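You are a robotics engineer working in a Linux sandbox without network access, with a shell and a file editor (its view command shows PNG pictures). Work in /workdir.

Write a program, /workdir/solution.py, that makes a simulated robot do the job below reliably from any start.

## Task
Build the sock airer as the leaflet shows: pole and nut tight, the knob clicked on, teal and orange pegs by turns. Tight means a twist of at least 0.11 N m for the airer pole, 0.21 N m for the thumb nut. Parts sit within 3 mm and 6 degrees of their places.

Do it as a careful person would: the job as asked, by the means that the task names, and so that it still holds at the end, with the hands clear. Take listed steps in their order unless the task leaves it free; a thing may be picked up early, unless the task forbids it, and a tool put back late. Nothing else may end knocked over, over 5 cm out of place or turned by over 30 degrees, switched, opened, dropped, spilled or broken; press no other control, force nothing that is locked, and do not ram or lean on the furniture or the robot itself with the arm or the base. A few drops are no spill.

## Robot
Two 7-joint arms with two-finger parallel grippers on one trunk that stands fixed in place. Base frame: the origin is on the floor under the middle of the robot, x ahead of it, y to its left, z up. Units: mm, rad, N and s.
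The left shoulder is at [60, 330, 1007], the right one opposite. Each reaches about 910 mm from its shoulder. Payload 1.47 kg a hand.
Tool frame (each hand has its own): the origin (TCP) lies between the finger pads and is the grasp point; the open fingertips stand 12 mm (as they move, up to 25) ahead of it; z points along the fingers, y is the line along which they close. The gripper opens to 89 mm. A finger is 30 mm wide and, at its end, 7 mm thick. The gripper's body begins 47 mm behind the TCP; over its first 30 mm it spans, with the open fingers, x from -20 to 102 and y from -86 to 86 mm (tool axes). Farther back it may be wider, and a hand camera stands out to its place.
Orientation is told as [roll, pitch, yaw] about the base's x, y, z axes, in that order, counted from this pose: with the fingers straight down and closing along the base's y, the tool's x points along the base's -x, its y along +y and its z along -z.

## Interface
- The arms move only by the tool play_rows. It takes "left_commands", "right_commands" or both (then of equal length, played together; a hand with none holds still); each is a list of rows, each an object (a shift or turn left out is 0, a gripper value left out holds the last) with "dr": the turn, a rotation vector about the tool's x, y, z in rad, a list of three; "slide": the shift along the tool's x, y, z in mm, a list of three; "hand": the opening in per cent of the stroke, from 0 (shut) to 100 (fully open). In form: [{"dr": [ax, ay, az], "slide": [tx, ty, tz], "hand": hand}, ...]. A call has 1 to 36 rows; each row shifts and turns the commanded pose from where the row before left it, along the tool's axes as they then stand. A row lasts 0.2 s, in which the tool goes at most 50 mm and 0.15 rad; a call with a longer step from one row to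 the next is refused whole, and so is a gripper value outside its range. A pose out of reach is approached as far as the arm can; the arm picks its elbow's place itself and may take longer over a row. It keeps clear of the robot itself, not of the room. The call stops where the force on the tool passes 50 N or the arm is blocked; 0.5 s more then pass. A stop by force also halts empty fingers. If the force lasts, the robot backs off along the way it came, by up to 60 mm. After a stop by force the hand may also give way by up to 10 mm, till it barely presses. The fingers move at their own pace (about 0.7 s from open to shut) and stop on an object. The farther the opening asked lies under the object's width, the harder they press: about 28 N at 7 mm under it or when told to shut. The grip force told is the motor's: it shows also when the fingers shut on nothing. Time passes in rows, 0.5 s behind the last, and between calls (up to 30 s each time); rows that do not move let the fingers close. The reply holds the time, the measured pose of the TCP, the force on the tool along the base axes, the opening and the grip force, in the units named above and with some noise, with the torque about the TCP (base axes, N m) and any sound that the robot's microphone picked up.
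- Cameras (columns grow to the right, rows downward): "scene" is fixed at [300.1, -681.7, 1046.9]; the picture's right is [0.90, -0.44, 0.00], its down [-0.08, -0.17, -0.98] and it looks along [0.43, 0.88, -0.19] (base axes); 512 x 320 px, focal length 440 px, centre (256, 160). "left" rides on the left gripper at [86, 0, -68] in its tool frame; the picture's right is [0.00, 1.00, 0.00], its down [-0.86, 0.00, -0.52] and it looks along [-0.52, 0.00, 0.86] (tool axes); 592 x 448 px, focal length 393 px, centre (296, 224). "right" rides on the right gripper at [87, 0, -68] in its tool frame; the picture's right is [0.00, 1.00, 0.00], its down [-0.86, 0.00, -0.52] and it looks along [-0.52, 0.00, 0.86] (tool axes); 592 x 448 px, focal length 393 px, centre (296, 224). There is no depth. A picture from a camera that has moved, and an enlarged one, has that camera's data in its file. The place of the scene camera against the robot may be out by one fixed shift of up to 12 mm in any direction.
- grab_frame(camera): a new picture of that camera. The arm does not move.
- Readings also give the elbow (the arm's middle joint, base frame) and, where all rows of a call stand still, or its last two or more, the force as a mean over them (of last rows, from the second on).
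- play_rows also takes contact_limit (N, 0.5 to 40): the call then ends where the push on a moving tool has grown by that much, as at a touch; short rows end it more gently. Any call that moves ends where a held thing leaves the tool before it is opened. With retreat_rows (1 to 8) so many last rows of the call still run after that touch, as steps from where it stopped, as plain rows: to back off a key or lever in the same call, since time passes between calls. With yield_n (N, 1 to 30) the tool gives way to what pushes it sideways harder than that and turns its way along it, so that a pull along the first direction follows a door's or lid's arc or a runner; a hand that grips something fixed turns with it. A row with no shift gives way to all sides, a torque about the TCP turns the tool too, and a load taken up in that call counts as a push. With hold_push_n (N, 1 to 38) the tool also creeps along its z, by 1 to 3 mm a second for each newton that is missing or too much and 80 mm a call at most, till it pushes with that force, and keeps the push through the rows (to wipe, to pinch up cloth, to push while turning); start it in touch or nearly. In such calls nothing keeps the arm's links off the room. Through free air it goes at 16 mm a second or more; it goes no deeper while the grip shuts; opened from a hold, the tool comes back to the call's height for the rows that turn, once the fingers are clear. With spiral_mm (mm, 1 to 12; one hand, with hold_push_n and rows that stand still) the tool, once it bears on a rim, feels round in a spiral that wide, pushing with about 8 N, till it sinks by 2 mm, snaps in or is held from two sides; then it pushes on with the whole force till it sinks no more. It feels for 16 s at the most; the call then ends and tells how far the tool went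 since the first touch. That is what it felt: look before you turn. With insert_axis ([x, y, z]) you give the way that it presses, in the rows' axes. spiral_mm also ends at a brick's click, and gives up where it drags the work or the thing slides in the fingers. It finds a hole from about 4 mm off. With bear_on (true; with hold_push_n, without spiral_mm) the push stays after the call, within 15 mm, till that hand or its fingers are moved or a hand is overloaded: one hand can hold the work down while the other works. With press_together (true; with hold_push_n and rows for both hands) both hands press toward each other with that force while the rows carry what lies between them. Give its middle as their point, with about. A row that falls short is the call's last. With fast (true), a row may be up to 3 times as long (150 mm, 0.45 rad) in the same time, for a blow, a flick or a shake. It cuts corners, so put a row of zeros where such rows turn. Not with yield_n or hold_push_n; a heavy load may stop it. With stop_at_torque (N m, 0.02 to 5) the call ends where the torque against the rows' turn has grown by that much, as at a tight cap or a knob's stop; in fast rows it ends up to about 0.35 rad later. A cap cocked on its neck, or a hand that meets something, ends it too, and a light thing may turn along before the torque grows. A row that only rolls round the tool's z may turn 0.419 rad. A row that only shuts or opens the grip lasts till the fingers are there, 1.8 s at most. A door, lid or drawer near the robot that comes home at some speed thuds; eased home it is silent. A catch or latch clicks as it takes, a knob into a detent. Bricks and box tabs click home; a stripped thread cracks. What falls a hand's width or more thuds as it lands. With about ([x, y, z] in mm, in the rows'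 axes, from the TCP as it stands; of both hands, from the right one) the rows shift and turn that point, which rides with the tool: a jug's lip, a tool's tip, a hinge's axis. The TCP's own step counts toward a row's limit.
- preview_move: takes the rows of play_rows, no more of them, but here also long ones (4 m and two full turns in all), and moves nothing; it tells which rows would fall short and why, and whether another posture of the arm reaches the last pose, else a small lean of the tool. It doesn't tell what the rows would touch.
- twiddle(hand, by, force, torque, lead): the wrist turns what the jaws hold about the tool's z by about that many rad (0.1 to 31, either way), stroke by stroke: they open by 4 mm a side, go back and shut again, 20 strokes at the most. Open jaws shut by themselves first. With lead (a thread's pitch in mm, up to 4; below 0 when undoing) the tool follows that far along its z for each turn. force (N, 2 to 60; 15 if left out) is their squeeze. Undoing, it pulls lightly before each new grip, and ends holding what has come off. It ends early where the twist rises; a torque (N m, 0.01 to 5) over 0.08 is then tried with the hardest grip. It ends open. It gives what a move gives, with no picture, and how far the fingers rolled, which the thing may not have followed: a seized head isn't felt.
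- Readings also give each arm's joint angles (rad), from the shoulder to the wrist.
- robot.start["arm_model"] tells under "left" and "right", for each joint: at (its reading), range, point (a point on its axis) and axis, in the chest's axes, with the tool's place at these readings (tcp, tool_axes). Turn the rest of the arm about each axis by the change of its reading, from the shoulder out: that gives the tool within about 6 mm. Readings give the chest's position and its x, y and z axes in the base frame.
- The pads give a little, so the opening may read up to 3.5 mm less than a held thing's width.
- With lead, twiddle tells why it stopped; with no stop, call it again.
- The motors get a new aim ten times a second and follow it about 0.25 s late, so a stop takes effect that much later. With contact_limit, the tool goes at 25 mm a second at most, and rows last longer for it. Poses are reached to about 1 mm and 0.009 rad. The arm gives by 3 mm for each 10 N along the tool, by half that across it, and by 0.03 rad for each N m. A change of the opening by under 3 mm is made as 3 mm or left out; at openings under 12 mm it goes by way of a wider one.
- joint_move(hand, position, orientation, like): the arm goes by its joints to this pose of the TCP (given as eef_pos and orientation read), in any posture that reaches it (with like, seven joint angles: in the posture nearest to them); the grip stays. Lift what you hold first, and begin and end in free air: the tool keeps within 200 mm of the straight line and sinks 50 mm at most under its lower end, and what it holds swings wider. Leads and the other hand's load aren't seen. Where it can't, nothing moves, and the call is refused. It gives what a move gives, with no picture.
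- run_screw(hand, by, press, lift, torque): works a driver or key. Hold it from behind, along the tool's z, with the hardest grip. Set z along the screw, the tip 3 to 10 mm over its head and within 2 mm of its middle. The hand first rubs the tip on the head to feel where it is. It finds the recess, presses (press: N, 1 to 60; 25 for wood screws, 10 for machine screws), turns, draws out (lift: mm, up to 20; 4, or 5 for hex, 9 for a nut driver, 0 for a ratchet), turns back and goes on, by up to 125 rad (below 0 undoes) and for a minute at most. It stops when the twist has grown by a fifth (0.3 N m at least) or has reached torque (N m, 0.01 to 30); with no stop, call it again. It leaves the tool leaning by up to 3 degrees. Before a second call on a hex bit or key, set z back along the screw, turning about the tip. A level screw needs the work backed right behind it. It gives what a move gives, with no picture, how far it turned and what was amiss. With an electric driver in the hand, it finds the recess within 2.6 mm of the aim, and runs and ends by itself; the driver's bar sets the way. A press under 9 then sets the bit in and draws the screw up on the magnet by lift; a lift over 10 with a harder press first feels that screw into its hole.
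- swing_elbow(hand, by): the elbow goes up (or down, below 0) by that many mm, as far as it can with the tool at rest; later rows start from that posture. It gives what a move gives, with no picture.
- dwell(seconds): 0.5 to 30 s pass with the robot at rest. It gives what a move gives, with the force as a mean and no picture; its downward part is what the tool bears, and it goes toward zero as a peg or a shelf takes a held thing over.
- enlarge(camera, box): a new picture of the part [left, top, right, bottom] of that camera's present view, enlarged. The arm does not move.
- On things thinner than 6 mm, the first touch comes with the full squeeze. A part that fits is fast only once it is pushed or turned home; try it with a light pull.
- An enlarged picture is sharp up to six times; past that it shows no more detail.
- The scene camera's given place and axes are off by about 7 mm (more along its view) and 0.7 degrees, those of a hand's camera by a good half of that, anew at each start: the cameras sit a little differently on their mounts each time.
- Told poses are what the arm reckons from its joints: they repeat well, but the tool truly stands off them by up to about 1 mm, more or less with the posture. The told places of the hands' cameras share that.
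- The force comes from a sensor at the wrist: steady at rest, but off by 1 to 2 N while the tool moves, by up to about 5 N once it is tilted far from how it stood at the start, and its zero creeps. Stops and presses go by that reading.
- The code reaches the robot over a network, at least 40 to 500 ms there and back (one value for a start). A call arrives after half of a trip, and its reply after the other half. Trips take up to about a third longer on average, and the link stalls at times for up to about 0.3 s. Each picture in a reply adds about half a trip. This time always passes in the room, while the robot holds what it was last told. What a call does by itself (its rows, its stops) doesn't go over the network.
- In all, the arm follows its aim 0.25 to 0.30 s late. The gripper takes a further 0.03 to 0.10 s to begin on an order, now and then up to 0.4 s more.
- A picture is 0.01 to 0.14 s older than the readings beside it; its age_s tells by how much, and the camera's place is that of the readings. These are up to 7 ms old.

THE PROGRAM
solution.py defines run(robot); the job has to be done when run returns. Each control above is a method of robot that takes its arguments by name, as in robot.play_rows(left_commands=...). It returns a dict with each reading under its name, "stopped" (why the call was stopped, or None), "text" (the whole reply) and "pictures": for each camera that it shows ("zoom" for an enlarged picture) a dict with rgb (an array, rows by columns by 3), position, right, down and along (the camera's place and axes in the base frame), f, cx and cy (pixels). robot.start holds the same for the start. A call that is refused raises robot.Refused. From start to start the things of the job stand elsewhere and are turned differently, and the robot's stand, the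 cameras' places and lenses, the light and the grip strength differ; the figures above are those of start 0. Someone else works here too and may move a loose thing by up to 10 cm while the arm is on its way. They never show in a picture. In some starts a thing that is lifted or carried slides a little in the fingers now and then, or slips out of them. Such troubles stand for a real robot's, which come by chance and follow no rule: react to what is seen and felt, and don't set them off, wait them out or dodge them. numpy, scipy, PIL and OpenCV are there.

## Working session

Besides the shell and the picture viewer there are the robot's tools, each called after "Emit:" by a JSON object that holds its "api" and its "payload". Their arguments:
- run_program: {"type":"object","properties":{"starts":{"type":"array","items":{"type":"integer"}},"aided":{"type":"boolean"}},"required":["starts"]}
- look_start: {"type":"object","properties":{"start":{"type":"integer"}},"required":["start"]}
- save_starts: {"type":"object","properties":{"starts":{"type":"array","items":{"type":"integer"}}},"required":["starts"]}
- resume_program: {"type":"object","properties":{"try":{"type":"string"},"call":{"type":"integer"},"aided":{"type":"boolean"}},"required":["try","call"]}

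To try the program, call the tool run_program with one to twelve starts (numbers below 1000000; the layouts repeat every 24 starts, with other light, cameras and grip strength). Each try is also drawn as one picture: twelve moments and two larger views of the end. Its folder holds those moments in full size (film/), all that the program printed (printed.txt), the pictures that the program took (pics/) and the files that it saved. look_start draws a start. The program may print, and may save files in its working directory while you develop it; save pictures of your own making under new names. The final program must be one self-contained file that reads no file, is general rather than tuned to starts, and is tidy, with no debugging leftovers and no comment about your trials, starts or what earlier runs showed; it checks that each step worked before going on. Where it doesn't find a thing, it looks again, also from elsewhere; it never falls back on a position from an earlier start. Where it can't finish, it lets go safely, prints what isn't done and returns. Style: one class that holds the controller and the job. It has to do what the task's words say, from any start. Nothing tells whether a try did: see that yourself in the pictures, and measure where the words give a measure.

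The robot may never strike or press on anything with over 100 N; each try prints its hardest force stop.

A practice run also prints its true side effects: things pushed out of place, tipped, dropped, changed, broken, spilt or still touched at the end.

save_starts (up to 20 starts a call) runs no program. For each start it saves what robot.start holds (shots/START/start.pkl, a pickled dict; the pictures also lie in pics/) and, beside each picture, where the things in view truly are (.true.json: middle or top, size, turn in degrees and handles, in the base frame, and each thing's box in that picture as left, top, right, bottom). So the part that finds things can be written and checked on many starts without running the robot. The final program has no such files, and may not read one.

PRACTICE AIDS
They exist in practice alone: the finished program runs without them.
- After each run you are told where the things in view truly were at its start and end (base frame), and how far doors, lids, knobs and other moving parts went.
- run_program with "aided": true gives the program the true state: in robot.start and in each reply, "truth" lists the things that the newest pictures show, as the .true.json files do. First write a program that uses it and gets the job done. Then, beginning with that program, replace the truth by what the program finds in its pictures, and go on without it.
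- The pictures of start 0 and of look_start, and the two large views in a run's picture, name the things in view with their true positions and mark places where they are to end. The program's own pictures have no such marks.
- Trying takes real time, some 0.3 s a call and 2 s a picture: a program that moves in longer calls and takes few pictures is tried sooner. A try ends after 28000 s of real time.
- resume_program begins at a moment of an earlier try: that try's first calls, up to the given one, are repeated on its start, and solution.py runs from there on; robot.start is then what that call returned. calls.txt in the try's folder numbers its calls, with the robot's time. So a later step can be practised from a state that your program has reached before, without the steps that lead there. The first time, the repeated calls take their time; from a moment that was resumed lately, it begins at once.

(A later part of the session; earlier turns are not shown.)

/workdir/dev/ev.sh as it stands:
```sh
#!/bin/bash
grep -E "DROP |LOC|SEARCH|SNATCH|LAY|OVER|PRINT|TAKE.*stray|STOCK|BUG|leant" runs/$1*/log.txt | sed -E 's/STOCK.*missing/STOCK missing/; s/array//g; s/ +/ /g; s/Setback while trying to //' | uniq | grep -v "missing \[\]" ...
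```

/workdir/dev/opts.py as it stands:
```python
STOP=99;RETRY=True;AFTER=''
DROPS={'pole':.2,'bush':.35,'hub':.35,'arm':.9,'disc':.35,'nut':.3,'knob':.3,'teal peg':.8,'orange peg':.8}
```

```bash
cd /workdir && cat dev/p5_rescue.py dev/p9_dev.py
```

```text
    # ------------------------------------------------------------ parts that fell

    def search(self, kind, views, leads):
        """Looks for a kind's missing parts in any pose: at the leads, then where the views show their colour, nearby first."""
        seeds = [grid_around((700, 100, z), (240, 620), 5) for z in range(745, 800, 7)]
        for foot in self.find("foot", "fitted"):
            seeds += [grid_around(level(foot.place, z), 130, 5) for z in range(802, 950, 7)]
            if kind in self.last_seen and kind not in PEGS + ("arm",) and apart(self.last_seen[kind], foot.place) < 15:
                leads = [(self.site(kind) + middle_of(kind) + THREAD.get(kind, 0.0) * UP, UPRIGHT)] + leads
        seeds = np.vstack(seeds)
        for radius in (130, 130, 130, 250, 250, np.inf, np.inf, np.inf):
            near = seeds[np.linalg.norm((seeds - self.last_seen.get(kind, seeds))[:, :2], axis=1) < radius]
            if self.missing(kind) and len(near):
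                score, *lead = (1.0, *leads.pop(0)) if leads else seek(views, kind, near, self.bodies())[0]
                if score > 0.1:
                    self.locate(kind, *lead)
                    leads = [other for other in leads if apart(other[0], lead[0]) > 25]
                    seeds = seeds[np.linalg.norm(seeds - lead[0], axis=1) > 30]

    def look_round(self, target, radius):
        """Close pictures of a place, from the four sides that show it best."""
        options, bodies, clouds = [], [body for _, body in self.bodies()], self.clouds()
        for hand in HANDS:
            radial, camera = self.radial(hand, target), self.camera[hand].position
            for rank, (tilt, side) in enumerate([(0, 0)] + [(0.6, side) for side in (0, 1.5, -1.5, 0.75, -0.75, 2.3, -2.3, 3.1)]):
                way = attitude(radial + side, tilt)[:, 2]
                axes = rot(swing(-UP, way)) @ attitude(radial, LOOK_DOWN)
                position = target - 240 * way - axes @ camera
                while self.gaps(hand, [(position, axes)], STROKE, clouds).min(initial=99) < 25:
                    position = position - 15 * way
                hidden = np.any([screened(position + axes @ camera, target + spots(12, 6), *body) for body in bodies], axis=0)
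                cost = 8 * hidden.mean() + 0.3 * rank + apart(target, self.shoulder[hand]) / 100
                options.append((cost + max(10 - self.spare(hand, position, axes), 0) / 10, hand, way, position, axes))
        chosen = []
        for option in sorted(options, key=lambda option: option[0]):
            if len(chosen) < 4 and all(option[2] @ other[2] < 0.9 for other in chosen):
                chosen.append(option)
        views = []
        for _, hand, _, position, axes in sorted(chosen, key=lambda option: option[1]):
            self.travel(hand, position, axes, STROKE)
            self.call("dwell", seconds=0.6)
            views.append(self.look(hand, target, radius))
        return views

    def locate(self, kind, lead, axes):
        """Notes how a part of that kind lies, if there is one with its middle near the lead; axes is a first guess."""
        part, known = PARTS[kind], self.bodies()
        views = self.look_round(lead, 35 + np.linalg.norm(part.shell - middle_of(kind), axis=1).max().clip(25, 90))
        seeds = np.vstack([grid_around(lead + z * UP, 30, 3) for z in range(-15, 16, 3)])
        found = fit_tumbled(views, kind, [pose[1:] for pose in seek(views, kind, seeds, known)[:6]] + [(lead, axes)], known)
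        middle = found.place + found.axes @ middle_of(kind)
        if found.support < 0.62 or found.count < 200 or any(box_gaps(middle[None], *s.body)[0] == 0 for s in self.supports):
            return
        thing = new_thing(kind, found.place, found.axes, "stray")
        if kind in TWO_FACED and thing.axes[2, 2] < 0:
            thing.place, thing.axes = thing.place + part.height * thing.axes[:, 2], thing.axes @ FINGERS_DOWN
        if thing.axes[2, 2] > 0.997:
            thing.axes = yawed(bearing(thing.axes[:, 0]))
        elif kind not in ("arm", "hub"):
            thing.axes = thing.axes @ yawed(bearing(thing.axes[2]))
        above = cloud_of(thing)[:, 2].min() - TABLE
        thing.place = thing.place - (above if above < 1.5 else 0) * UP
        if self.find("foot", "fitted") and apart(thing.place, self.site(kind)) < 4 and abs(thing.place[2] - SEAT[kind]) < 10:
            thing.state = "fitted"
        self.things.append(thing)

    def taking_over(self, kind, giver, offset, turn, width, ways):
        """How the other hand best takes a part from a tool at offset and turn, as (cost, its own offset and turn)."""
        boxes = gripper_boxes(PARTS[kind].width + 20)
        points = box_cloud(gripper_boxes(width + 10), 14) @ turn.T + offset
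        options = [(cost + 4 * (1 + turn[:, 2] @ spin @ axes[:, 2]), (spin @ position, spin @ axes))
                   for cost, (hand, lean) in ways if hand != giver and PARTS[kind].height + 80 * (kind == "arm") > 70
                   for position, axes in [grasp(kind, lean)] for spin in yawed(np.arange(1 if kind == "arm" else 8) * np.pi / 4)]

        def nearness(option):
            gap = min(box_gaps(points, option[0] - back * option[1][:, 2], option[1], boxes).min() for back in (0, 40))
            return np.inf if gap < 5 else (max(14 - gap, 0) / 3) ** 2

        return cheapest([option for option in options if option[0] < 40], nearness)

    def snatch(self, thing, ways):
        """Picks a thing up as it lies, by a grip from which it can be handed over or turned. Tells whether there is one."""
        kind, own = thing.kind, cloud_of(thing)
        floor = max(TABLE, own[:, 2].min())
        clouds = [cloud[cloud[:, 2] > floor + 1.5] for cloud in self.clouds(thing) if cloud[:, 2].max() > floor + 1.5]
        receivers, fitting = {hand for cost, (hand, _) in ways if cost < 30}, grasp(kind, 0.0)[0]
        fitting[2] -= tip_ahead(PARTS[kind].width)
        options = []
        for cost, point, position, axes, width, held in pinches(thing, floor):
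            laying = min(rest[0] for rest in rests(kind, *held, width))
            for hand in HANDS:
                passing = OTHER[hand] in receivers and np.linalg.norm(point - fitting) > 30
                grip = kind, hand, *np.round(np.r_[position / 25, axes[:, 0]])
                now, later = (0.0, laying) if passing else (laying, 0.0)
                now += self.strain(hand, [position, position - 100 * axes[:, 2]], axes) / 2 + 15 * self.misses[grip]
                options.append((cost + now, (hand, position, axes, width, held, later, grip)))

        def trouble(option):
            hand, position, axes, width, held, laying, _ = option
            if min(box_gaps(own, position, axes, gripper_boxes(width + 10)).min(),
                   box_gaps(PARTS[kind].shell, *held, gripper_boxes(width + 2)).min()) < 0.3:
                return np.inf
            way = position - np.outer((0, 12, 30, 60, 100), axes[:, 2])
            load = SimpleNamespace(kind=kind, offset=-held[1].T @ held[0], turn=held[1].T)
            cost = self.crowding(hand, way, axes, width + 10, clouds)
            if cost < 100:
                cost += self.crowding(hand, way[-1] + np.outer((15, 60, 110, 160), UP), axes, width + 10, clouds, load)
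            return cost + (min(laying, self.taking_over(kind, hand, *held, width, ways)[0]) if laying and cost < 100 else 0)

        cost, best = cheapest([option for option in options if option[0] < 60], trouble)
        if cost > 130:
            return False
        hand, position, axes, width, held, _, grip = best
        back = -axes[:, 2]
        self.misses[grip] += 1
        self.travel(hand, position + 100 * back, axes, width + 10)
        self.settle(hand, position + 20 * back, axes, tolerance=0.8)
        self.close_on(hand, thing, position, width, 10.0, back)
        self.hold(hand, thing, *held)
        thing.ready = False
        self.shift(hand, 12 * UP, 4.0)
        self.shift(hand, 95 * back)
        return True

    def lay_down(self):
        """Lays the held thing on a clear spot that both hands reach, as nearly upright as it can, and sees how it lies."""
        thing, hand, (offset, turn) = self.held, self.held.hand, self.grasp_now()
        _, rest, height = min(rests(thing.kind, offset, turn, thing.width), key=lambda rest: rest[0])
        clouds, middle = self.clouds(), middle_of(thing.kind)
        others = np.vstack(clouds)[::3, :2]
        reach = np.outer((-1, 0, 1), [55, 0, 0] if thing.kind == "arm" else [0, 0, 70]) + middle
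        options = []
        for site in grid_around((610, -80, 0), (60, 220), 20):
            for axes in yawed(np.arange(12) * np.pi / 6) @ rest:
                place = level(site - axes @ middle, height)
                room = np.linalg.norm(others[:, None] - (reach @ axes.T + place)[:, :2], axis=2).min(0)
                cost = np.sum((np.maximum(100 - room, 0) / 25) ** 2) + (max(590 - site[0], 0) / 20) ** 2 + sum(
                    (max(apart(site, self.shoulder[side]) - most, 0) / 40) ** 2 for side, most in zip(HANDS, (680, 580)))
                top_away = 4 * (1 + axes[0, 2]) * (thing.kind != "arm")
                options.append((cost + top_away + self.strain(hand, [place + axes @ offset], axes @ turn) / 2, (place, axes)))
        _, best = cheapest(options, lambda option: self.crowding(
            hand, option[0] + option[1] @ offset + np.outer((0, 40, 100), UP), option[1] @ turn, thing.width + 14, clouds, thing))
        if best is None:
            raise RuntimeError(f"there is no room to lay the {thing.kind} down")
        place, axes = best
        self.travel(hand, place + axes @ offset + 15 * UP, axes @ turn)
        self.lower(height + 1.5, limit=4.0)
        self.let_go(hand, thing.width + 14, rise=0.0)
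        self.forget(thing, 2)
        self.shift(hand, -50 * self.pose(hand)[1][:, 2] + 25 * UP, 8.0)
        self.locate(thing.kind, place + axes @ middle, axes)

    def hand_over(self, ways):
        """Passes the held thing to the other hand, which takes it as it has to be fitted. Tells whether that can be."""
        thing, giver, taker = self.held, self.held.hand, OTHER[self.held.hand]
        taking = self.taking_over(thing.kind, giver, *self.grasp_now(), thing.width, ways)[1]
        if taking is None or self.misses[thing.kind, "hand over"] % 2:
            self.misses[thing.kind, "hand over"] = 0
            return False
        part, grasps, clouds = PARTS[thing.kind], {giver: self.grasp_now(), taker: taking}, self.clouds()
        chance, options = np.random.default_rng(0), []
        for axes in Rotation.from_quat(chance.normal(size=(3000, 4))).as_matrix():
            place = chance.uniform((570, -100, 940), (630, 20, 1100)) - axes @ middle_of(thing.kind)
            cost = (place[2] - 940) / 100
            for hand, (offset, turn) in grasps.items():
                handy = unit([0.5, -0.6 * np.sign(self.shoulder[hand][1]), -0.6])
                cost += (np.arccos(handy @ axes @ turn[:, 2]) / 0.4) ** 2
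            if cost < 25:
                options.append((cost + sum(self.strain(hand, [place + axes @ offset], axes @ turn) / 2
                                           for hand, (offset, turn) in grasps.items()), (place, axes)))
        _, meeting = cheapest(options, lambda option: sum(
            self.crowding(hand, [option[0] + option[1] @ offset - 30 * UP], option[1] @ turn, 40.0, clouds)
            for hand, (offset, turn) in grasps.items()))
        if meeting is None:
            return False
        place, axes = meeting
        self.misses[thing.kind, "hand over"] += 1
        self.travel(giver, place + axes @ grasps[giver][0], axes @ grasps[giver][1])

        def taker_pose(back):
            tool = thing.axes @ taking[1]
            return thing.place + thing.axes @ taking[0] - back * tool[:, 2], tool

        self.cross(taker, *taker_pose(80), STROKE)
        self.call("dwell", seconds=0.6)
        position, tool, boxes = self.hand_body(giver)
        views = [self.look(hand, thing.place + thing.axes @ part.shell.mean(0), 70.0) for hand in HANDS]
        found = fit(views, thing.kind, thing.place, thing.axes, [5, 0, 5, 0, 0.15, 0], [4, 1.5, 4, 0.02, 0.1, 0.02], tool,
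                    position + (tip_ahead(thing.width) - 5) * tool[:, 2], [(position, tool, boxes)], tumbled=True)
        if found.support > 0.5:
            self.hold(giver, thing, found.axes.T @ (position - found.place), found.axes.T @ tool)
        self.grip(taker, part.width + 20)
        self.settle(taker, *taker_pose(30))
        position, tool = taker_pose(0)
        arrived = self.shift(taker, position - self.pose(taker)[0], 3.0, contact_limit=5.0)
        if arrived:
            self.grip(taker, 0.0)
        if not (arrived and part.width - 4 < self.width(taker) < part.width + 3):
            self.grip(taker, part.width + 20)
            self.shift(taker, -80 * tool[:, 2])
            self.park(taker)
            return False
        width = thing.width
        self.hold(taker, thing, *taking)
        thing.ready, thing.home, self.misses[thing.kind, "hand over"] = True, None, 0
        self.grip(giver, width + 14)
        self.shift(giver, -90 * self.pose(giver)[1][:, 2], 10.0)
        self.park(giver)
        return True


# ======== DEV ONLY
import sys, pickle, glob, time, traceback, os
from PIL import Image
np.set_printoptions(precision=2, suppress=True, linewidth=170)
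exec(open('/workdir/dev/opts.py').read())
LOG = open('log.txt', 'w')
_print = print
def log(*a): _print(*a, file=LOG, flush=True)
def print(*a): _print(*a); log('PRINT', *a)
_fit, _fit_mount = fit, fit_mount
DEV = None
QUIET = [False]
def shot(f, views, kind, tag):
    ims = []
    for view in views:
        im = np.clip(255*(np.clip(view.image,0,255)/255)**.8, 0, 255).astype(np.uint8).copy()
        for s in getattr(f, 'seen', []):
            for p, c in zip(project(view, s.outline[:, :3]@f.axes.T+f.place), s.edges.clear) if s.view is view else ():
                if np.abs(p).max() < 5000: cv2.circle(im, (int(p[0]*16-8), int(p[1]*16-8)), 20, (0,255,0) if c else (255,0,255), -1, cv2.LINE_AA, 4)
        cv2.putText(im, f'#{DEV.n} {kind} {f.support:.2f}', (5, 20), 0, .7, (255, 255, 0), 2)
        ims.append(cv2.resize(im, (592, 448) if len(views) == 1 else (370, 280), interpolation=cv2.INTER_AREA))
    Image.fromarray(np.hstack(ims)).save(f'{tag}_{DEV.n:04d}_{kind.split()[-1]}.jpg', quality=85)
def fit(views, kind, place, axes, *a, **k):
    f = _fit(views, kind, place, axes, *a, **k)
    if not QUIET[0]:
        log(f'   FIT #{DEV.n} {kind} sup={f.support:.2f} at {f.place} d={f.place-place} turn={rotvec(f.axes@axes.T)*1000} z={f.axes[:2,2]*1000}')
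        shot(f, views, kind, 'fit')
    return f
_fit_tumbled = fit_tumbled
def fit_tumbled(views, kind, poses, known):
    QUIET[0] = True; f = _fit_tumbled(views, kind, poses, known); QUIET[0] = False
    log(f'   LOC #{DEV.n} {kind} sup={f.support:.2f}/{f.count} at {f.place.round(1)} tilt={np.degrees(np.arccos(f.axes[2,2])):.0f} low={(PARTS[kind].shell@f.axes[2]).min()+f.place[2]:.1f}')
    shot(f, views, kind, 'loc')
    keep = lambda v: SimpleNamespace(**{**v.__dict__, 'image': v.image.round().astype(np.uint8), 'maps': {}})
    pickle.dump(([keep(v) for v in views], kind, poses, known), open(f'loc_{DEV.n:04d}.pkl', 'wb'))
    return f
def fit_mount(*a):
    r = _fit_mount(*a); log('   MOUNT', r[0][:3], r[0][3:]*1000, r[1]); return r
class Dev(AirerBuilder):
    def call(self, control, **k):
        self.n += 1; t0 = time.time()
        try:
            return super().call(control, **k)
        finally:
            o = self.readings
            h = k.get('hand') or ('left' if 'left_commands' in k else 'right' if 'right_commands' in k else None)
            if h:
                rows = k.get(h+'_commands', [])
                extra = [l for l in o['text'].split('\n') if not l.startswith(('time_s', 'left_', 'right_', 'chest', 'left joints', 'right joints', 'truth'))]
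                opt = {a: b for a, b in k.items() if a in ('contact_limit', 'hold_push_n', 'spiral_mm', 'by', 'torque')}
                log(f"#{self.n} t={o['time_s']} r{time.time()-t0:.1f} {control[:5]}{len(rows)} {h[0]} p={o[h+'_eef_pos']} F={o[h+'_contact_force']} T={o[h+'_torque']} w={o[h+'_grip_width']} q=[{' '.join('%.1f'%v for v in o[h+'_joint angles'])}]",
                    f"held={self.held.place}" if self.held is not None else '', opt or '', ' '.join(extra)[:260])
    drop_in = None
    def follow(self, hand, poses, still=0, opening=None, **options):
        if self.held is None or self.drop_in is None: return super().follow(hand, poses, still, opening, **options)
        if len(poses) <= self.drop_in:
            self.drop_in -= len(poses); return super().follow(hand, poses, still, opening, **options)
        k, self.drop_in = self.drop_in, None
        position, aim, rows = self.pose(hand)[0], self.aim[hand], []
        for p, a in poses[:k+3]:
            rows.append({"slide": (aim.T @ (p - position)).tolist(), "dr": rotvec(aim.T @ a).tolist()}); position, aim = p, a
        rows[k]['hand'] = min(100., 100*(self.width(hand)+9)/STROKE); self.aim[hand] = aim
        log('DROP', self.held.kind, 'at', poses[k][0])
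        for i in range(0, len(rows), 36): self.call('play_rows', **{hand+'_commands': rows[i:i+36]})
        self.call('dwell', seconds=.5); self.grip(hand, 0.)
        log('DROP but still held'); return self.follow(hand, poses[k+3:] or poses[-1:], still, opening, **options)
    def take_stock(self, hits, known):
        r = super().take_stock(hits, known)
        log('   STOCK', [(k, p.round()) for k, p, _ in r], [(t.kind[:4], *t.place[:2].round().astype(int).tolist()) for t in self.things if t.state == 'loose'], 'missing', [k for k in PARTS if self.missing(k)])
        return r
    def take(self, hand, thing, lean):
        log('   TAKE', hand, thing.kind, thing.state, thing.place, lean); first = thing.state == 'loose' and not hasattr(thing, 'hand')
        self.drop_in = None
        super().take(hand, thing, lean)
        if first and thing.kind != 'foot':
            self.taken[thing.kind] += 1
            self.drop_in = self.drops.pop((thing.kind, self.taken[thing.kind]), None)
    def snatch(self, thing, ways):
        log('   SNATCH', thing.kind, thing.place); t = time.process_time(); r = super().snatch(thing, ways); log('   SNATCH ->', r); return r
    def lay_down(self):
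        log('   LAY', self.held.kind); super().lay_down()
    def hand_over(self, ways):
        log('   OVER?', self.held.kind); r = super().hand_over(ways); log('   OVER ->', r); return r
    def search(self, kind, views, leads):
        if self.missing(kind): log('   SEARCH', kind, [l[0].round() for l in leads])
        super().search(kind, views, leads)
    def attempt(self, name, step):
        def guarded():
            try: step()
            except (RuntimeError, self.robot.Refused): raise
            except Exception as e:
                log(traceback.format_exc()); raise RuntimeError('BUG ' + repr(e))
        return super().attempt(name, guarded)
    def checkpoint(self, i):
        self.call('dwell', seconds=.5)
        state = {k: v for k, v in self.__dict__.items() if k not in ('robot', 'readings', 'call')}
        pickle.dump((i, state), open(f"ck_{self.readings['time_s']:.1f}_{self.readings['left_eef_pos'][0]:.1f}_{self.readings['right_eef_pos'][1]:.1f}.pkl", 'wb'))
        log(f'CHECK step {i} call {self.n}')
    def fit_arm(self):
        super().fit_arm(); self.checkpoint(self.step)
    def fit_peg(self):
        super().fit_peg(); self.checkpoint(self.step)
    def inspect(self):
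        super().inspect(); log('   INSPECT', self.site('foot'), [(t.kind, round(np.degrees(bearing(t.place-self.site('foot'))))) for t in self.things if t.state == 'fitted' and t.kind in PEGS+('arm',)])
    def recover(self):
        log('RECOVER', traceback.format_exc()[-300:] if sys.exc_info()[0] else ''); super().recover()
def run(robot):
    global DEV
    s = robot.start; first = 0
    if s['time_s'] > 0:
        def off(f):
            t, x, y = map(float, os.path.basename(f)[3:-4].split('_'))
            return abs(t-s['time_s'])*.2+abs(x-s['left_eef_pos'][0])+abs(y-s['right_eef_pos'][1])-1e-4*int(f.split('/')[-2][:3])
        f = min(glob.glob('/workdir/runs/*/ck_*.pkl'), key=off); print(f, off(f))
        DEV = Dev.__new__(Dev); first, state = pickle.load(open(f, 'rb'))
        DEV.__dict__.update(state); DEV.robot = robot; DEV.readings = dict(s)
        for t in DEV.things:
            if t.state == 'fitted' and abs(t.place[2]-SEAT[t.kind]) < 1.5: t.place = level(t.place, SEAT[t.kind])
    else:
        DEV = Dev(robot); DEV.n = 0; DEV.taken = Counter()
        rng = np.random.default_rng(int(s['pictures']['scene']['rgb'].sum()))
        DEV.drops = {(k, int(rng.integers(PARTS[k].count))+1): int(rng.integers(0, 40)) for k, p in DROPS.items() if rng.random() < p}
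        log('DROPS', DEV.drops)
    t0 = time.time()
    try:
        for i, (name, step) in enumerate(DEV.steps()):
            if i < first: continue
            if i >= STOP: break
            log('STEP', name); DEV.step = i
            if not RETRY: step()
            elif not DEV.attempt(name, step):
                print('FAILED', name); break
            DEV.checkpoint(i+1)
        if STOP > 20: DEV.attempt('clear', DEV.clear_hands)
        if AFTER: exec(AFTER, {**globals(), "d": DEV})
    except Exception:
        log(traceback.format_exc()); print(traceback.format_exc()[-700:])
    print('real', round(time.time()-t0), 'cpu', round(time.process_time()))
```

```bash
cd /workdir && ls runs | tail -12; for s in 62 66; do echo "=== $s"; dev/ev.sh 033_start$s; done
```

```text
032_start58
032_start59
032_start60
032_start61
033_start62
033_start63
033_start64
033_start65
033_start66
033_start67
033_start68
033_start81
=== 62
DROP hub at [608.3 188.2 967.92]
PRINT fit the hub: the hub slipped out of the fingers.
RECOVER 
 STOCK missing ['hub']
 SEARCH hub []
 LOC #182 hub sup=0.99/1033 at [609.8 191.2 873.5] tilt=0 low=873.5
DROP arm at [738.32 391.36 962.36]
PRINT fit the arms: the arm slipped out of the fingers.
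RECOVER 
 STOCK missing ['arm']
 SEARCH arm [([756., 276., 768.]), ([751., 272., 768.]), ([748., 288., 768.]), ([755., 277., 768.]), ([754., 296., 768.])]
 LOC #339 arm sup=0.88/477 at [813.3 283.7 745.1] tilt=89 low=739.7
 SNATCH arm [813.28 283.72 745.36]
 SNATCH -> True
 OVER? arm
 OVER -> False
 LAY arm
 LOC #370 arm sup=0.96/537 at [ 543. -214.2 744.3] tilt=90 low=738.8
 SNATCH arm [ 543.02 -214.17 745.58]
 SNATCH -> True
 OVER? arm
 OVER -> True
DROP knob at [667. -58.3 956.42]
PRINT click on the knob: the knob slipped out of the fingers.
RECOVER 
 STOCK missing ['knob']
 SEARCH knob [([834., 116., 755.]), ([838., 120., 755.]), ([830., 114., 755.]), ([834., 120., 755.]), ([838., 122., 755.]), ([834.
 LOC #505 knob sup=0.92/282 at [855.7 129. 752.7] tilt=92 low=740.0
 SNATCH knob [855.73 129.04 752.49]
 SNATCH -> False
PRINT click on the knob: no hand can get at the part.
RECOVER 
 STOCK missing ['knob']
 SEARCH knob [([834., 116., 755.]), ([838., 120., 755.]), ([830., 114., 755.]), ([834., 118., 755.]), ([838., 122., 755.]), ([834.
 LOC #541 knob sup=0.94/281 at [855.7 129.2 752. ] tilt=91 low=739.7
 SNATCH knob [855.68 129.21 752.15]
 SNATCH -> False
PRINT click on the knob: no hand can get at the part.
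RECOVER 
 STOCK missing ['knob']
 SEARCH knob [([834., 116., 755.]), ([838., 120., 755.]), ([830., 114., 755.]), ([834., 120., 755.]), ([838., 122., 755.]), ([834.
 LOC #578 knob sup=0.95/298 at [855.7 129.2 751.8] tilt=90 low=739.8
 SNATCH knob [855.69 129.22 751.82]
 SNATCH -> False
PRINT click on the knob: no hand can get at the part.
RECOVER 
 STOCK missing ['knob']
 SEARCH knob [([834., 116., 755.]), ([838., 120., 755.]), ([830., 114., 755.]), ([836., 120., 755.]), ([834., 110., 755.]), ([838.
 LOC #615 knob sup=0.93/279 at [855.6 129.1 752.3] tilt=90 low=740.3
 SNATCH knob [855.64 129.13 751.95]
 SNATCH -> False
PRINT click on the knob: no hand can get at the part.
RECOVER 
 STOCK missing ['knob']
 SEARCH knob [([834., 116., 755.]), ([838., 120., 755.]), ([830., 114., 755.]), ([834., 118., 755.]), ([834., 112., 755.]), ([838.
 LOC #652 knob sup=0.92/283 at [855.7 129.1 752.5] tilt=92 low=739.9
 SNATCH knob [855.69 129.13 752.46]
 SNATCH -> False
PRINT click on the knob: no hand can get at the part.
PRINT FAILED click on the knob
PRINT real 1850 cpu 100
=== 66
DROP disc at [797.4 32.8 909.8]
PRINT fit the disc: the disc slipped out of the fingers.
RECOVER 
 STOCK missing ['disc']
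 SEARCH disc [([794., 26., 753.]), ([792., 26., 753.]), ([792., 26., 753.]), ([794., 26., 753.]), ([794., 28., 753.]), ([792., 28.
 LOC #312 disc sup=0.96/636 at [793.4 26.8 747.9] tilt=0 low=747.8
 TAKE right disc stray [793.39 26.75 747.91] 0.75
DROP nut at [567.62 140.54 986.4 ]
PRINT screw on the nut: the nut slipped out of the fingers.
RECOVER 
 STOCK missing ['nut']
 SEARCH nut [([602., 114., 748.]), ([602., 114., 748.]), ([602., 114., 748.]), ([602., 114., 748.])]
 LOC #379 nut sup=0.98/394 at [601.8 114. 739.8] tilt=1 low=739.8
 SNATCH nut [601.83 113.98 740. ]
 SNATCH -> True
 OVER? nut
 OVER -> False
 LAY nut
 LOC #409 nut sup=0.97/428 at [570.6 -40.1 740.3] tilt=1 low=740.2
 TAKE right nut stray [570.63 -40.09 740. ] 0.6
DROP teal peg at [577.1 98.8 998.64]
PRINT fit the pegs: the teal peg slipped out of the fingers.
RECOVER 
PRINT fit the pegs: no loose orange peg is to be seen.
RECOVER 
PRINT fit the pegs: no loose orange peg is to be seen.
RECOVER 
PRINT fit the pegs: no loose orange peg is to be seen.
RECOVER 
PRINT fit the pegs: no loose orange peg is to be seen.
RECOVER 
PRINT fit the pegs: no loose orange peg is to be seen.
RECOVER 
PRINT fit the pegs: no loose orange peg is to be seen.
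PRINT FAILED fit the pegs
PRINT real 1957 cpu 68
```

```bash
cd /workdir && grep -nE "INSPECT|STOCK|DROP |PRINT|TAKE" runs/033_start66/log.txt | tail -32 | cut -c1-330; cat runs/033_start66/printed.txt | tail -5; ls runs/033_start66 | grep -v -E "^fit_|^ck_|^loc_"
```

```text
347:   STOCK [('nut', array([602., 114., 748.])), ('nut', array([602., 114., 748.])), ('nut', array([602., 114., 748.]))] [('teal', 664, -134), ('knob', 584, -144), ('teal', 706, -174), ('oran', 704, -134), ('oran', 666, -174), ('teal', 666, -214), ('oran', 706, -214)] missing ['nut']
350:   STOCK [('nut', array([602., 114., 748.])), ('nut', array([602., 114., 748.])), ('nut', array([602., 114., 748.]))] [('teal', 664, -134), ('knob', 584, -144), ('teal', 706, -174), ('oran', 704, -134), ('oran', 666, -174), ('teal', 666, -214), ('oran', 706, -214)] missing ['nut']
352:   STOCK [('nut', array([602., 114., 748.])), ('nut', array([602., 114., 748.])), ('nut', array([602., 114., 748.])), ('nut', array([602., 114., 748.]))] [('teal', 664, -134), ('knob', 584, -144), ('teal', 706, -174), ('oran', 704, -134), ('oran', 666, -174), ('teal', 666, -214), ('oran', 706, -214)] missing ['nut']
391:   TAKE right nut stray [570.63 -40.09 740.  ] 0.6
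419:   INSPECT [601.28 210.6  740.  ] [('arm', 20), ('arm', 80), ('arm', 140), ('arm', -160), ('arm', -100), ('arm', -40)]
422:   TAKE left knob loose [ 584. -144.  740.] 0.3
445:   TAKE right orange peg loose [ 706. -214.  744.] 0.55
465:   TAKE left teal peg loose [ 666. -214.  744.] 0.55
480:DROP teal peg at [577.1   98.8  998.64]
483:PRINT Setback while trying to fit the pegs: the teal peg slipped out of the fingers.
489:   INSPECT [601.32 210.57 740.  ] [('arm', 23), ('arm', 82), ('arm', 143), ('orange peg', 142), ('arm', -157), ('orange peg', -158), ('arm', -98), ('teal peg', -98), ('arm', -37)]
495:   STOCK [] [('teal', 664, -134), ('oran', 706, -132), ('teal', 706, -174)] missing []
496:   TAKE left orange peg loose [ 706. -132.  744.] 0.55
516:   TAKE left teal peg loose [ 664. -134.  744.] 0.55
536:PRINT Setback while trying to fit the pegs: no loose orange peg is to be seen.
542:   INSPECT [601.32 210.57 740.  ] [('arm', 23), ('teal peg', 23), ('arm', 82), ('arm', 143), ('orange peg', 142), ('arm', -157), ('orange peg', -158), ('arm', -98), ('teal peg', -98), ('arm', -37), ('orange peg', -38)]
548:   STOCK [] [('teal', 706, -174)] missing []
549:PRINT Setback while trying to fit the pegs: no loose orange peg is to be seen.
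555:   INSPECT [601.32 210.57 740.  ] [('arm', 23), ('teal peg', 23), ('arm', 82), ('arm', 143), ('orange peg', 142), ('arm', -157), ('orange peg', -158), ('arm', -98), ('teal peg', -98), ('arm', -37), ('orange peg', -38)]
561:   STOCK [] [('teal', 706, -174)] missing []
562:PRINT Setback while trying to fit the pegs: no loose orange peg is to be seen.
568:   INSPECT [601.32 210.57 740.  ] [('arm', 23), ('teal peg', 23), ('arm', 82), ('arm', 143), ('orange peg', 142), ('arm', -157), ('orange peg', -158), ('arm', -98), ('teal peg', -98), ('arm', -37), ('orange peg', -38)]
574:   STOCK [] [('teal', 706, -174)] missing []
575:PRINT Setback while trying to fit the pegs: no loose orange peg is to be seen.
581:   INSPECT [601.32 210.57 740.  ] [('arm', 23), ('teal peg', 23), ('arm', 82), ('arm', 143), ('orange peg', 142), ('arm', -157), ('orange peg', -158), ('arm', -98), ('teal peg', -98), ('arm', -37), ('orange peg', -38)]
587:   STOCK [] [('teal', 706, -174)] missing []
588:PRINT Setback while trying to fit the pegs: no loose orange peg is to be seen.
595:   INSPECT [601.32 210.57 740.  ] [('arm', 23), ('teal peg', 23), ('arm', 82), ('arm', 143), ('orange peg', 142), ('arm', -157), ('orange peg', -158), ('arm', -98), ('teal peg', -98), ('arm', -37), ('orange peg', -38)]
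601:   STOCK [] [('teal', 706, -174)] missing []
602:PRINT Setback while trying to fit the pegs: no loose orange peg is to be seen.
603:PRINT FAILED fit the pegs
608:PRINT real 1957 cpu 68
Setback while trying to fit the pegs: no loose orange peg is to be seen.
Setback while trying to fit the pegs: no loose orange peg is to be seen.
Setback while trying to fit the pegs: no loose orange peg is to be seen.
FAILED fit the pegs
real 1957 cpu 68
calls.txt
film
film.png
log.txt
pics
printed.txt
solution.py
```

```bash
cd /workdir && cat dev/p2b_stray.py
```

```text
# ---------------------------------------------------------------- parts that lie anyhow
# A skin is a table of surface samples: a point, and its normal times the area that it stands for.

def turned_skin(profile, count, x=0.0):
    """The skin of what a line of (radius, height) sweeps out round z."""
    a, b = np.array(profile[:-1], float), np.array(profile[1:], float)
    areas = np.r_[0, np.cumsum(np.pi * (a + b)[:, 0] * np.linalg.norm(b - a, axis=1))]
    piece, share = np.divmod(np.interp((np.arange(count) + 0.5) / count * areas[-1], areas, np.arange(len(areas))), 1)
    a, b, out = a[piece.astype(int)], b[piece.astype(int)], yawed(2.4 * np.arange(count))[:, :, 0]
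    (r, z), (dr, dz) = (a + share[:, None] * (b - a)).T[..., None], unit(b - a).T[..., None]
    return np.c_[r * out + z * UP + [x, 0, 0], (dz * out - dr * UP) * areas[-1] / count]


def beam_skin(start, end, across, count):
    """The skin of a beam's four sides; across holds its two half widths as vectors."""
    k, (u, v) = np.arange(count)[:, None], np.array(across, float)
    normal, aside = np.where(k % 2, u, v) * np.where(k % 4 < 2, 1, -1), np.where(k % 2, v, u)
    points = np.array(start) + (k + 0.5) / count * np.subtract(end, start) + normal + aside * (k * 0.618 % 1 * 2 - 1)
    return np.c_[points, unit(normal) * np.linalg.norm(aside, axis=1)[:, None] * 8 * np.linalg.norm(np.subtract(end, start)) / count]


def coats(kind):
    """A part's colours, each with the skin that has it."""
    part = PARTS[kind]
    if kind == "arm":
        ring = [(6.5, TENON), (11, TENON), (11, ARM_HEIGHT), (6.5, ARM_HEIGHT)]
        return [("wood", np.vstack([beam_skin((-5, 0, 24), (85, 0, 24), [(0, 5, 0), (0, 0, 6)], 60),
                                    beam_skin((0, 0, 0), (0, 0, TENON), [(0, 5, 0), (5, 0, 0)], 20),
                                    turned_skin(ring, 34, ARM_LENGTH)]))]
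    profile = [(r, z) for r, z in part.profile if z <= 104]
    hole = part.bore[0][0] if part.bore else 0.0
    profile = [(hole, 0.0)] + profile + [(hole, profile[-1][1])]
    if kind in PEGS:
        return [(part.colour, turned_skin(profile[3:], 34)), ("wood", turned_skin(profile[:4], 34))]
    return [(part.colour, turned_skin(profile, 89))]


def middle_of(kind):
    """The middle of a part's main colour."""
    return coats(kind)[0][1][:, :3].mean(0)


def covered(view, bodies):
    """Where the bodies, each given as origin, axes and boxes, appear in a picture."""
    mask = np.zeros(view.image.shape[:2], np.uint8)
    for origin, axes, boxes in bodies:
        for box in boxes + [-1.5, 1.5]:
            corners = box_cloud([box], np.ptp(box, axis=1).max()) @ axes.T + origin
            if np.min((corners - view.position) @ view.axes[:, 2]) > 10:
                cv2.fillConvexPoly(mask, cv2.convexHull(np.int32(project(view, corners))), 1)
    return mask > 0


def evidence(view, colour, radius, known):
    """Above 0 where a patch of that colour and about that radius stands out, below 0 where none does, 0 on known things."""
    span = radius / pixel_size(view, on_level(view, view.centre, TABLE))
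    weights = {"wood": (2, 0.7, 0), "white": (3.5, 0, 0), "dark": (0, 0, -2.5), "teal": (-3, 3, 0)}.get(colour, (1, 0.5, -1.5))
    contrast = cv2.morphologyEx(np.log(view.image + 8) @ np.float32(weights), cv2.MORPH_TOPHAT, np.ones((2 * int(span) + 1,) * 2))
    alike = [body for other, body in known if other == colour or other == "wood" and colour in ("white", "brass")]
    paint = colour_map(view, colour) * np.clip(contrast - 0.3, 0, 1) * ~covered(view, alike)
    crowded = np.clip(2.5 * cv2.GaussianBlur(paint, (0, 0), 2 * span) - 0.9, 0, 1)
    standing_out = 2 * paint * (1 - crowded) - 1
    unseen = covered(view, [body for _, body in known] + [view.fingers])
    return cv2.GaussianBlur(np.where(unseen, np.maximum(standing_out, 0), standing_out), (0, 0), 1.0)


def seek(views, kind, seeds, known):
    """Distinct poses with their middles near the seeds, in which a part covers most of its colours in the views."""
    skins, middle = coats(kind), middle_of(kind)
    maps = {colour: [evidence(view, colour, PARTS[kind].radius, known) for view in views] for colour, _ in skins}
    chance = np.random.default_rng(0)

    def worth(middles, axes):
        total = 0.0
        for colour, skin in skins:
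            points = middles[:, None] + (skin[:, :3] - middle) @ axes.transpose(0, 2, 1)
            facing = [np.abs(np.einsum("pji,pj->pi", axes, unit(view.position - middles)) @ skin[:, 3:].T) for view in views]
            seen = sum(np.sum(sample(field, project(view, points)) * weights, 1)
                       for view, field, weights in zip(views, maps[colour], facing))
            sunk = np.maximum(TABLE - 1 - points[..., 2].min(1), 0)
            total = total + 2 * seen / np.linalg.norm(skin[:, 3:], axis=1).sum() - 0.15 * sunk
        return total / len(skins)

    painted = sum(sample(field, project(view, seeds)) for view, field in zip(views, maps[skins[0][0]]))
    middles = np.repeat(seeds[np.argsort(-painted)[:1000]], 20, axis=0)
    axes = Rotation.from_quat(chance.normal(size=(len(middles), 4))).as_matrix()
    long, lever = (np.array([1.0, 0, 0]), 40.0) if kind == "arm" else (UP, max(PARTS[kind].height / 2, 15.0))
    for stride in np.geomspace(4.0, 0.5, 14):
        scores = worth(middles, axes)
        order = np.argsort(-scores)
        cells = np.round(np.c_[middles / 20, 1.5 * axes @ long, 1.2 * axes[:, :, 2]])[order]
        order = order[np.sort(np.unique(cells, axis=0, return_index=True)[1])[:int(40 * stride) + 20]]
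        poses = [(scores[k], middles[k], axes[k]) for k in order]
        parents = np.resize(order, 2500)
        noise = chance.normal(size=(len(parents), 7)) * stride * (np.arange(len(parents)) >= len(order))[:, None]
        middles = middles[parents] + 0.7 * noise[:, :3]
        axes = axes[parents] @ rot(noise[:, 3:6] / lever + 0.25 * noise[:, 6:] * long)
    return poses


def fit_tumbled(views, kind, starts, known):
    """Fits a part's edges from each (middle, axes), and from the first also turned over and upright. Gives the best fit."""
    middle, (pivot, axes) = middle_of(kind), starts[0]
    if kind != "arm":
        starts = starts + [(pivot, axes @ FINGERS_DOWN), (pivot, UPRIGHT), (pivot, FINGERS_DOWN)]
    bodies = [body for _, body in known if apart(body[0], pivot) < 300]
    search = [8, 2, 2, 0.3, 0, 0] if kind == "arm" else [3, 3, 8, 0, 0, 0.55 * (kind == "hub")]
    fits = [fit(views, kind, pivot - axes @ middle, axes, search, [8, 8, 8, 0.2, 0.2, 0.2 * (kind in ("hub", "arm"))],
                axes, pivot, bodies, tumbled=True) for pivot, axes in starts]

    def merit(found):
        sunk = max(TABLE - 1 - (PARTS[kind].shell @ found.axes[2]).min() - found.place[2], 0)
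        return (found.support - 0.5 - 0.03 * sunk) * found.count if found.count else -np.inf

    return max(fits, key=merit)


def holds(kind):
    """Where the jaws can close on a part: a point, the line of closing and the width, in the part's axes."""
    part, (_, y, z) = PARTS[kind], UPRIGHT
    if kind == "arm":
        bar = [(np.array([x, 0, 24.0]), line, width) for x in (12, 26, 40, 54, 68) for line, width in ((y, 10.0), (z, 12.0))]
        return bar + [(np.array([ARM_LENGTH, rim, 24.0]), z, 12.0) for rim in (0, 8, -8)]
    rings = [(16, 11.2), (28, 11.2), (65, 18.0)] if kind in PEGS else {
        "pole": [(35, 18.0), (65, 18.0), (88, 18.0)], "nut": [(9.3, part.width)], "knob": [(19, part.width)]}.get(
        kind, [(part.height / 2, part.width)])
    ends = [(part.height / 2 * z, z, part.height)] if part.height < STROKE - 10 else []
    return [(height * z, toward(yaw), width) for height, width in rings for yaw in np.arange(12) * np.pi / 12] + ends


def pinches(thing, floor):
    """Tool poses that hold a thing as it lies and stay above floor, as (cost, point held, position, axes, width, grasp).

    grasp is the tool's pose in the thing's axes once the pads have rolled it square.
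    """
    for (point, line, width), roll in product(holds(thing.kind), (0, 0.35, -0.35) if thing.kind == "arm" else (0,)):
        site, rolled = thing.place + thing.axes @ point, thing.axes @ rot([roll, 0, 0])
        line, boxes = rolled @ line, gripper_boxes(width + 5)
        for lean, across in product(np.arange(-1.2, 1.21, 0.15), (line, -line)) if abs(line[2]) < 0.45 else ():
            along = rot(lean * line) @ unit(line[2] * line - UP)
            axes = np.c_[np.cross(across, along), across, along]
            for rank, (aside, depth) in enumerate(((0, 8), (0, 5.5), (0, 3.5), (8, 3.5), (-8, 3.5), (13, 2.5), (-13, 2.5))):
                position = site + axes @ [aside, 0, depth - tip_ahead(width)]
                if lowest(position, axes, boxes[:8]) > floor + 1.2 and lowest(position, axes, boxes[8:]) > TABLE + 5:
                    yield ((lean / 0.6) ** 2 + (line[2] / 0.2) ** 2 + (roll / 0.1) ** 2 + 0.6 * rank, point, position, axes, width,
                           (point + rolled.T @ (position - site), rolled.T @ axes))


def rests(kind, offset, turn, width):
    """Ways to lay down a part that the tool holds at offset and turn, as (cost, part's axes, height of its origin)."""
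    over = unit([1e-3, 0, -1])
    if kind == "arm":
        ups = [(6, unit([-0.178, 0, 1])), (12, over), (12, UPRIGHT[1]), (12, -UPRIGHT[1])]
    else:
        ups = [(12, unit(level(-turn[:, 2], 0) + [1e-3, 0, 0]))]
        if PARTS[kind].height < 40:
            ups += [(0, UP), (0 if kind in TWO_FACED else 30, over)]
    for cost, up in ups:
        axes = rot(swing(up, UP))
        height = TABLE - np.min(PARTS[kind].shell @ up)
        drop = max(TABLE + 1 - lowest(axes @ offset + height * UP, axes @ turn, gripper_boxes(width)), 0)
        lean = np.arccos(np.clip(-turn[:, 2] @ up, -1, 1))
        yield cost + drop ** 2 + (lean / 0.6) ** 2 + (np.inf if lean > 1.25 else 0), axes, height + drop
```

```bash
cd /workdir && sed -n 483,490p runs/033_start66/log.txt | cut -c1-150; ls runs/033_start66/pics | tail -40 | tr '\n' ' '; grep -n "def peg_in" -A22 dev/p2_vision.py
```

```text
PRINT Setback while trying to fit the pegs: the teal peg slipped out of the fingers.
RECOVER 
#501 t=1478.9 r7.1 play_1 l p=[576.7, 98.7, 995.4] F=[0.2, -1.0, -0.9] T=[0.06, -0.04, 0.05] w=9.9 q=[0.2 -0.0 0.2 2.2 0.0 0.4 -0.0]   
#502 t=1480.9 r9.3 play_6 l p=[576.2, 99.9, 1050.1] F=[-0.1, -1.1, -0.7] T=[0.09, -0.06, 0.06] w=9.9 q=[0.2 -0.1 0.2 2.1 0.0 0.5 -0.0]   
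#503 t=1485.6 r4.2 play_19 l p=[540.6, 560.2, 1077.7] F=[-0.3, -1.1, -1.2] T=[0.15, -0.06, 0.0] w=9.9 q=[-0.2 0.1 -0.2 1.6 0.0 1.3 -0.1]   
#504 t=1489.4 r2.8 play_15 l p=[562.2, 217.5, 1088.8] F=[-0.1, -0.9, -1.0] T=[0.08, -0.07, 0.05] w=88.9 q=[0.1 -0.3 0.1 2.2 0.0 0.7 -0.0]   
   INSPECT [601.32 210.57 740.  ] [('arm', 23), ('arm', 82), ('arm', 143), ('orange peg', 142), ('arm', -157), ('orange peg', -158), ('arm', -98), ('t
#506 t=1492.6 r2.2 play_9 l p=[581.6, 140.6, 1046.3] F=[0.0, -1.0, -0.7] T=[0.09, -0.03, 0.06] w=88.9 q=[0.2 -0.1 0.2 2.1 -0.0 0.6 0.1]   
629_left.json 629_left.png 631_left.json 631_left.png 633_left.json 633_left.png 636_right.json 636_right.png 638_right.json 638_right.png 644_left.json 644_left.png 646_left.json 646_left.png 648_left.json 648_left.png 651_right.json 651_right.png 653_right.json 653_right.png 658_left.json 658_left.png 660_left.json 660_left.png 662_left.json 662_left.png 665_right.json 665_right.png 667_right.json 667_right.png 673_left.json 673_left.png 675_left.json 675_left.png 677_left.json 677_left.png 680_right.json 680_right.png 683_right.json 683_right.png 332:def peg_in(view, arm):
333-    """The kind of peg that covers a fitted arm's eye, if any. In strong light an orange one is as pale as the wood."""
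334-    eye, bar = (project(view, spots(3, z, x=x) @ arm.axes.T + arm.place) for x, z in ((ARM_LENGTH, 24), (60, ARM_HEIGHT)))
335-    if sample(colour_map(view, "teal"), eye).mean() > 0.4:
336-        return "teal peg"
337-    pale = sample(view.image, eye)[:, 0].mean() > 0.8 * sample(view.image, bar)[:, 0].mean()
338-    return "orange peg" if pale or sample(colour_map(view, "orange"), eye).mean() > 0.3 else None
339-
340-
341-def find_edges(view, outline, reach):
342-    """For each sample of an outline, the picture's edge within reach (mm) of it."""
343-    points = outline[:, :3]
344-    at = project(view, points)
345-    along = unit(project(view, points + 0.05 * outline[:, 3:6]) - at)
346-    across = np.c_[along[:, 1], -along[:, 0]]
347-    across *= np.where(np.sum(across * (project(view, points + 0.05 * outline[:, 6:9]) - at), 1) < 0, -1, 1)[:, None]
348-    size = ((points - view.position) @ view.axes[:, 2]) / view.focal
349-    span = max(2.5, reach / np.median(size))
350-    offsets = np.arange(-np.ceil(span) - 4, np.ceil(span) + 4.1, 0.5)
351-    lines = at[:, None] + across[:, None] * offsets[:, None]
352-    profile = np.mean([sample(view.image, lines + k * along[:, None]) for k in (-1.5, 0, 1.5)], axis=0)
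353-    slope = 2 * gaussian_filter1d(profile, 1.6, axis=1, order=1)
354-    strength = np.linalg.norm(slope, axis=2) / np.sqrt(3) * (outline[:, 9:] * slope.sum(2) >= 0)
```

```bash
cd /workdir && ls runs/033_start66/pics | grep png | tr '\n' ' ' | cut -c1-3000 | tr ' ' '\n' | grep -v zoom | tail -45 | tr '\n' ' '; grep -n "grab_frame" runs/033_start66/calls.txt | tail -45 | head -12
```

```text
335_right.png 337_right.png 340_left.png 343_left.png 391_left.png 393_left.png 395_left.png 398_right.png 400_right.png 402_right.png 405_right.png 408_left.png 410_left.png 491_left.png 559_left.png 561_left.png 563_left.png 566_right.png 569_right.png 615_left.png 617_left.png 619_left.png 622_right.png 624_right.png 629_left.png 631_left.png 633_left.png 636_right.png 638_right.png 644_left.png 646_left.png 648_left.png 651_right.png 653_right.png 658_left.png 660_left.png 662_left.png 665_right.png 667_right.png 673_left.png 675_left.png 677_left.png 680_right.png 683_right.png  290:290 778.8 s grab_frame
292:292 782.8 s grab_frame
294:294 786.7 s grab_frame
297:297 796.4 s grab_frame
299:299 800.6 s grab_frame
345:345 912.4 s grab_frame
347:347 915.6 s grab_frame
349:349 919.5 s grab_frame
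352:352 928.0 s grab_frame
354:354 931.6 s grab_frame
356:356 935.4 s grab_frame
358:358 939.2 s grab_frame
```

```bash
cd /workdir && python3 -c "
from PIL import Image
a=Image.open('runs/033_start66/pics/559_left.png');b=Image.open('runs/033_start66/pics/615_left.png')
im=Image.new('RGB',(1400,640))
im.paste(a.crop((120,60,470,380)).resize((700,640)),(0,0));im.paste(b.crop((120,60,470,380)).resize((700,640)),(700,0));im.save('/tmp/a.png')"
```

```text
(no output)
```

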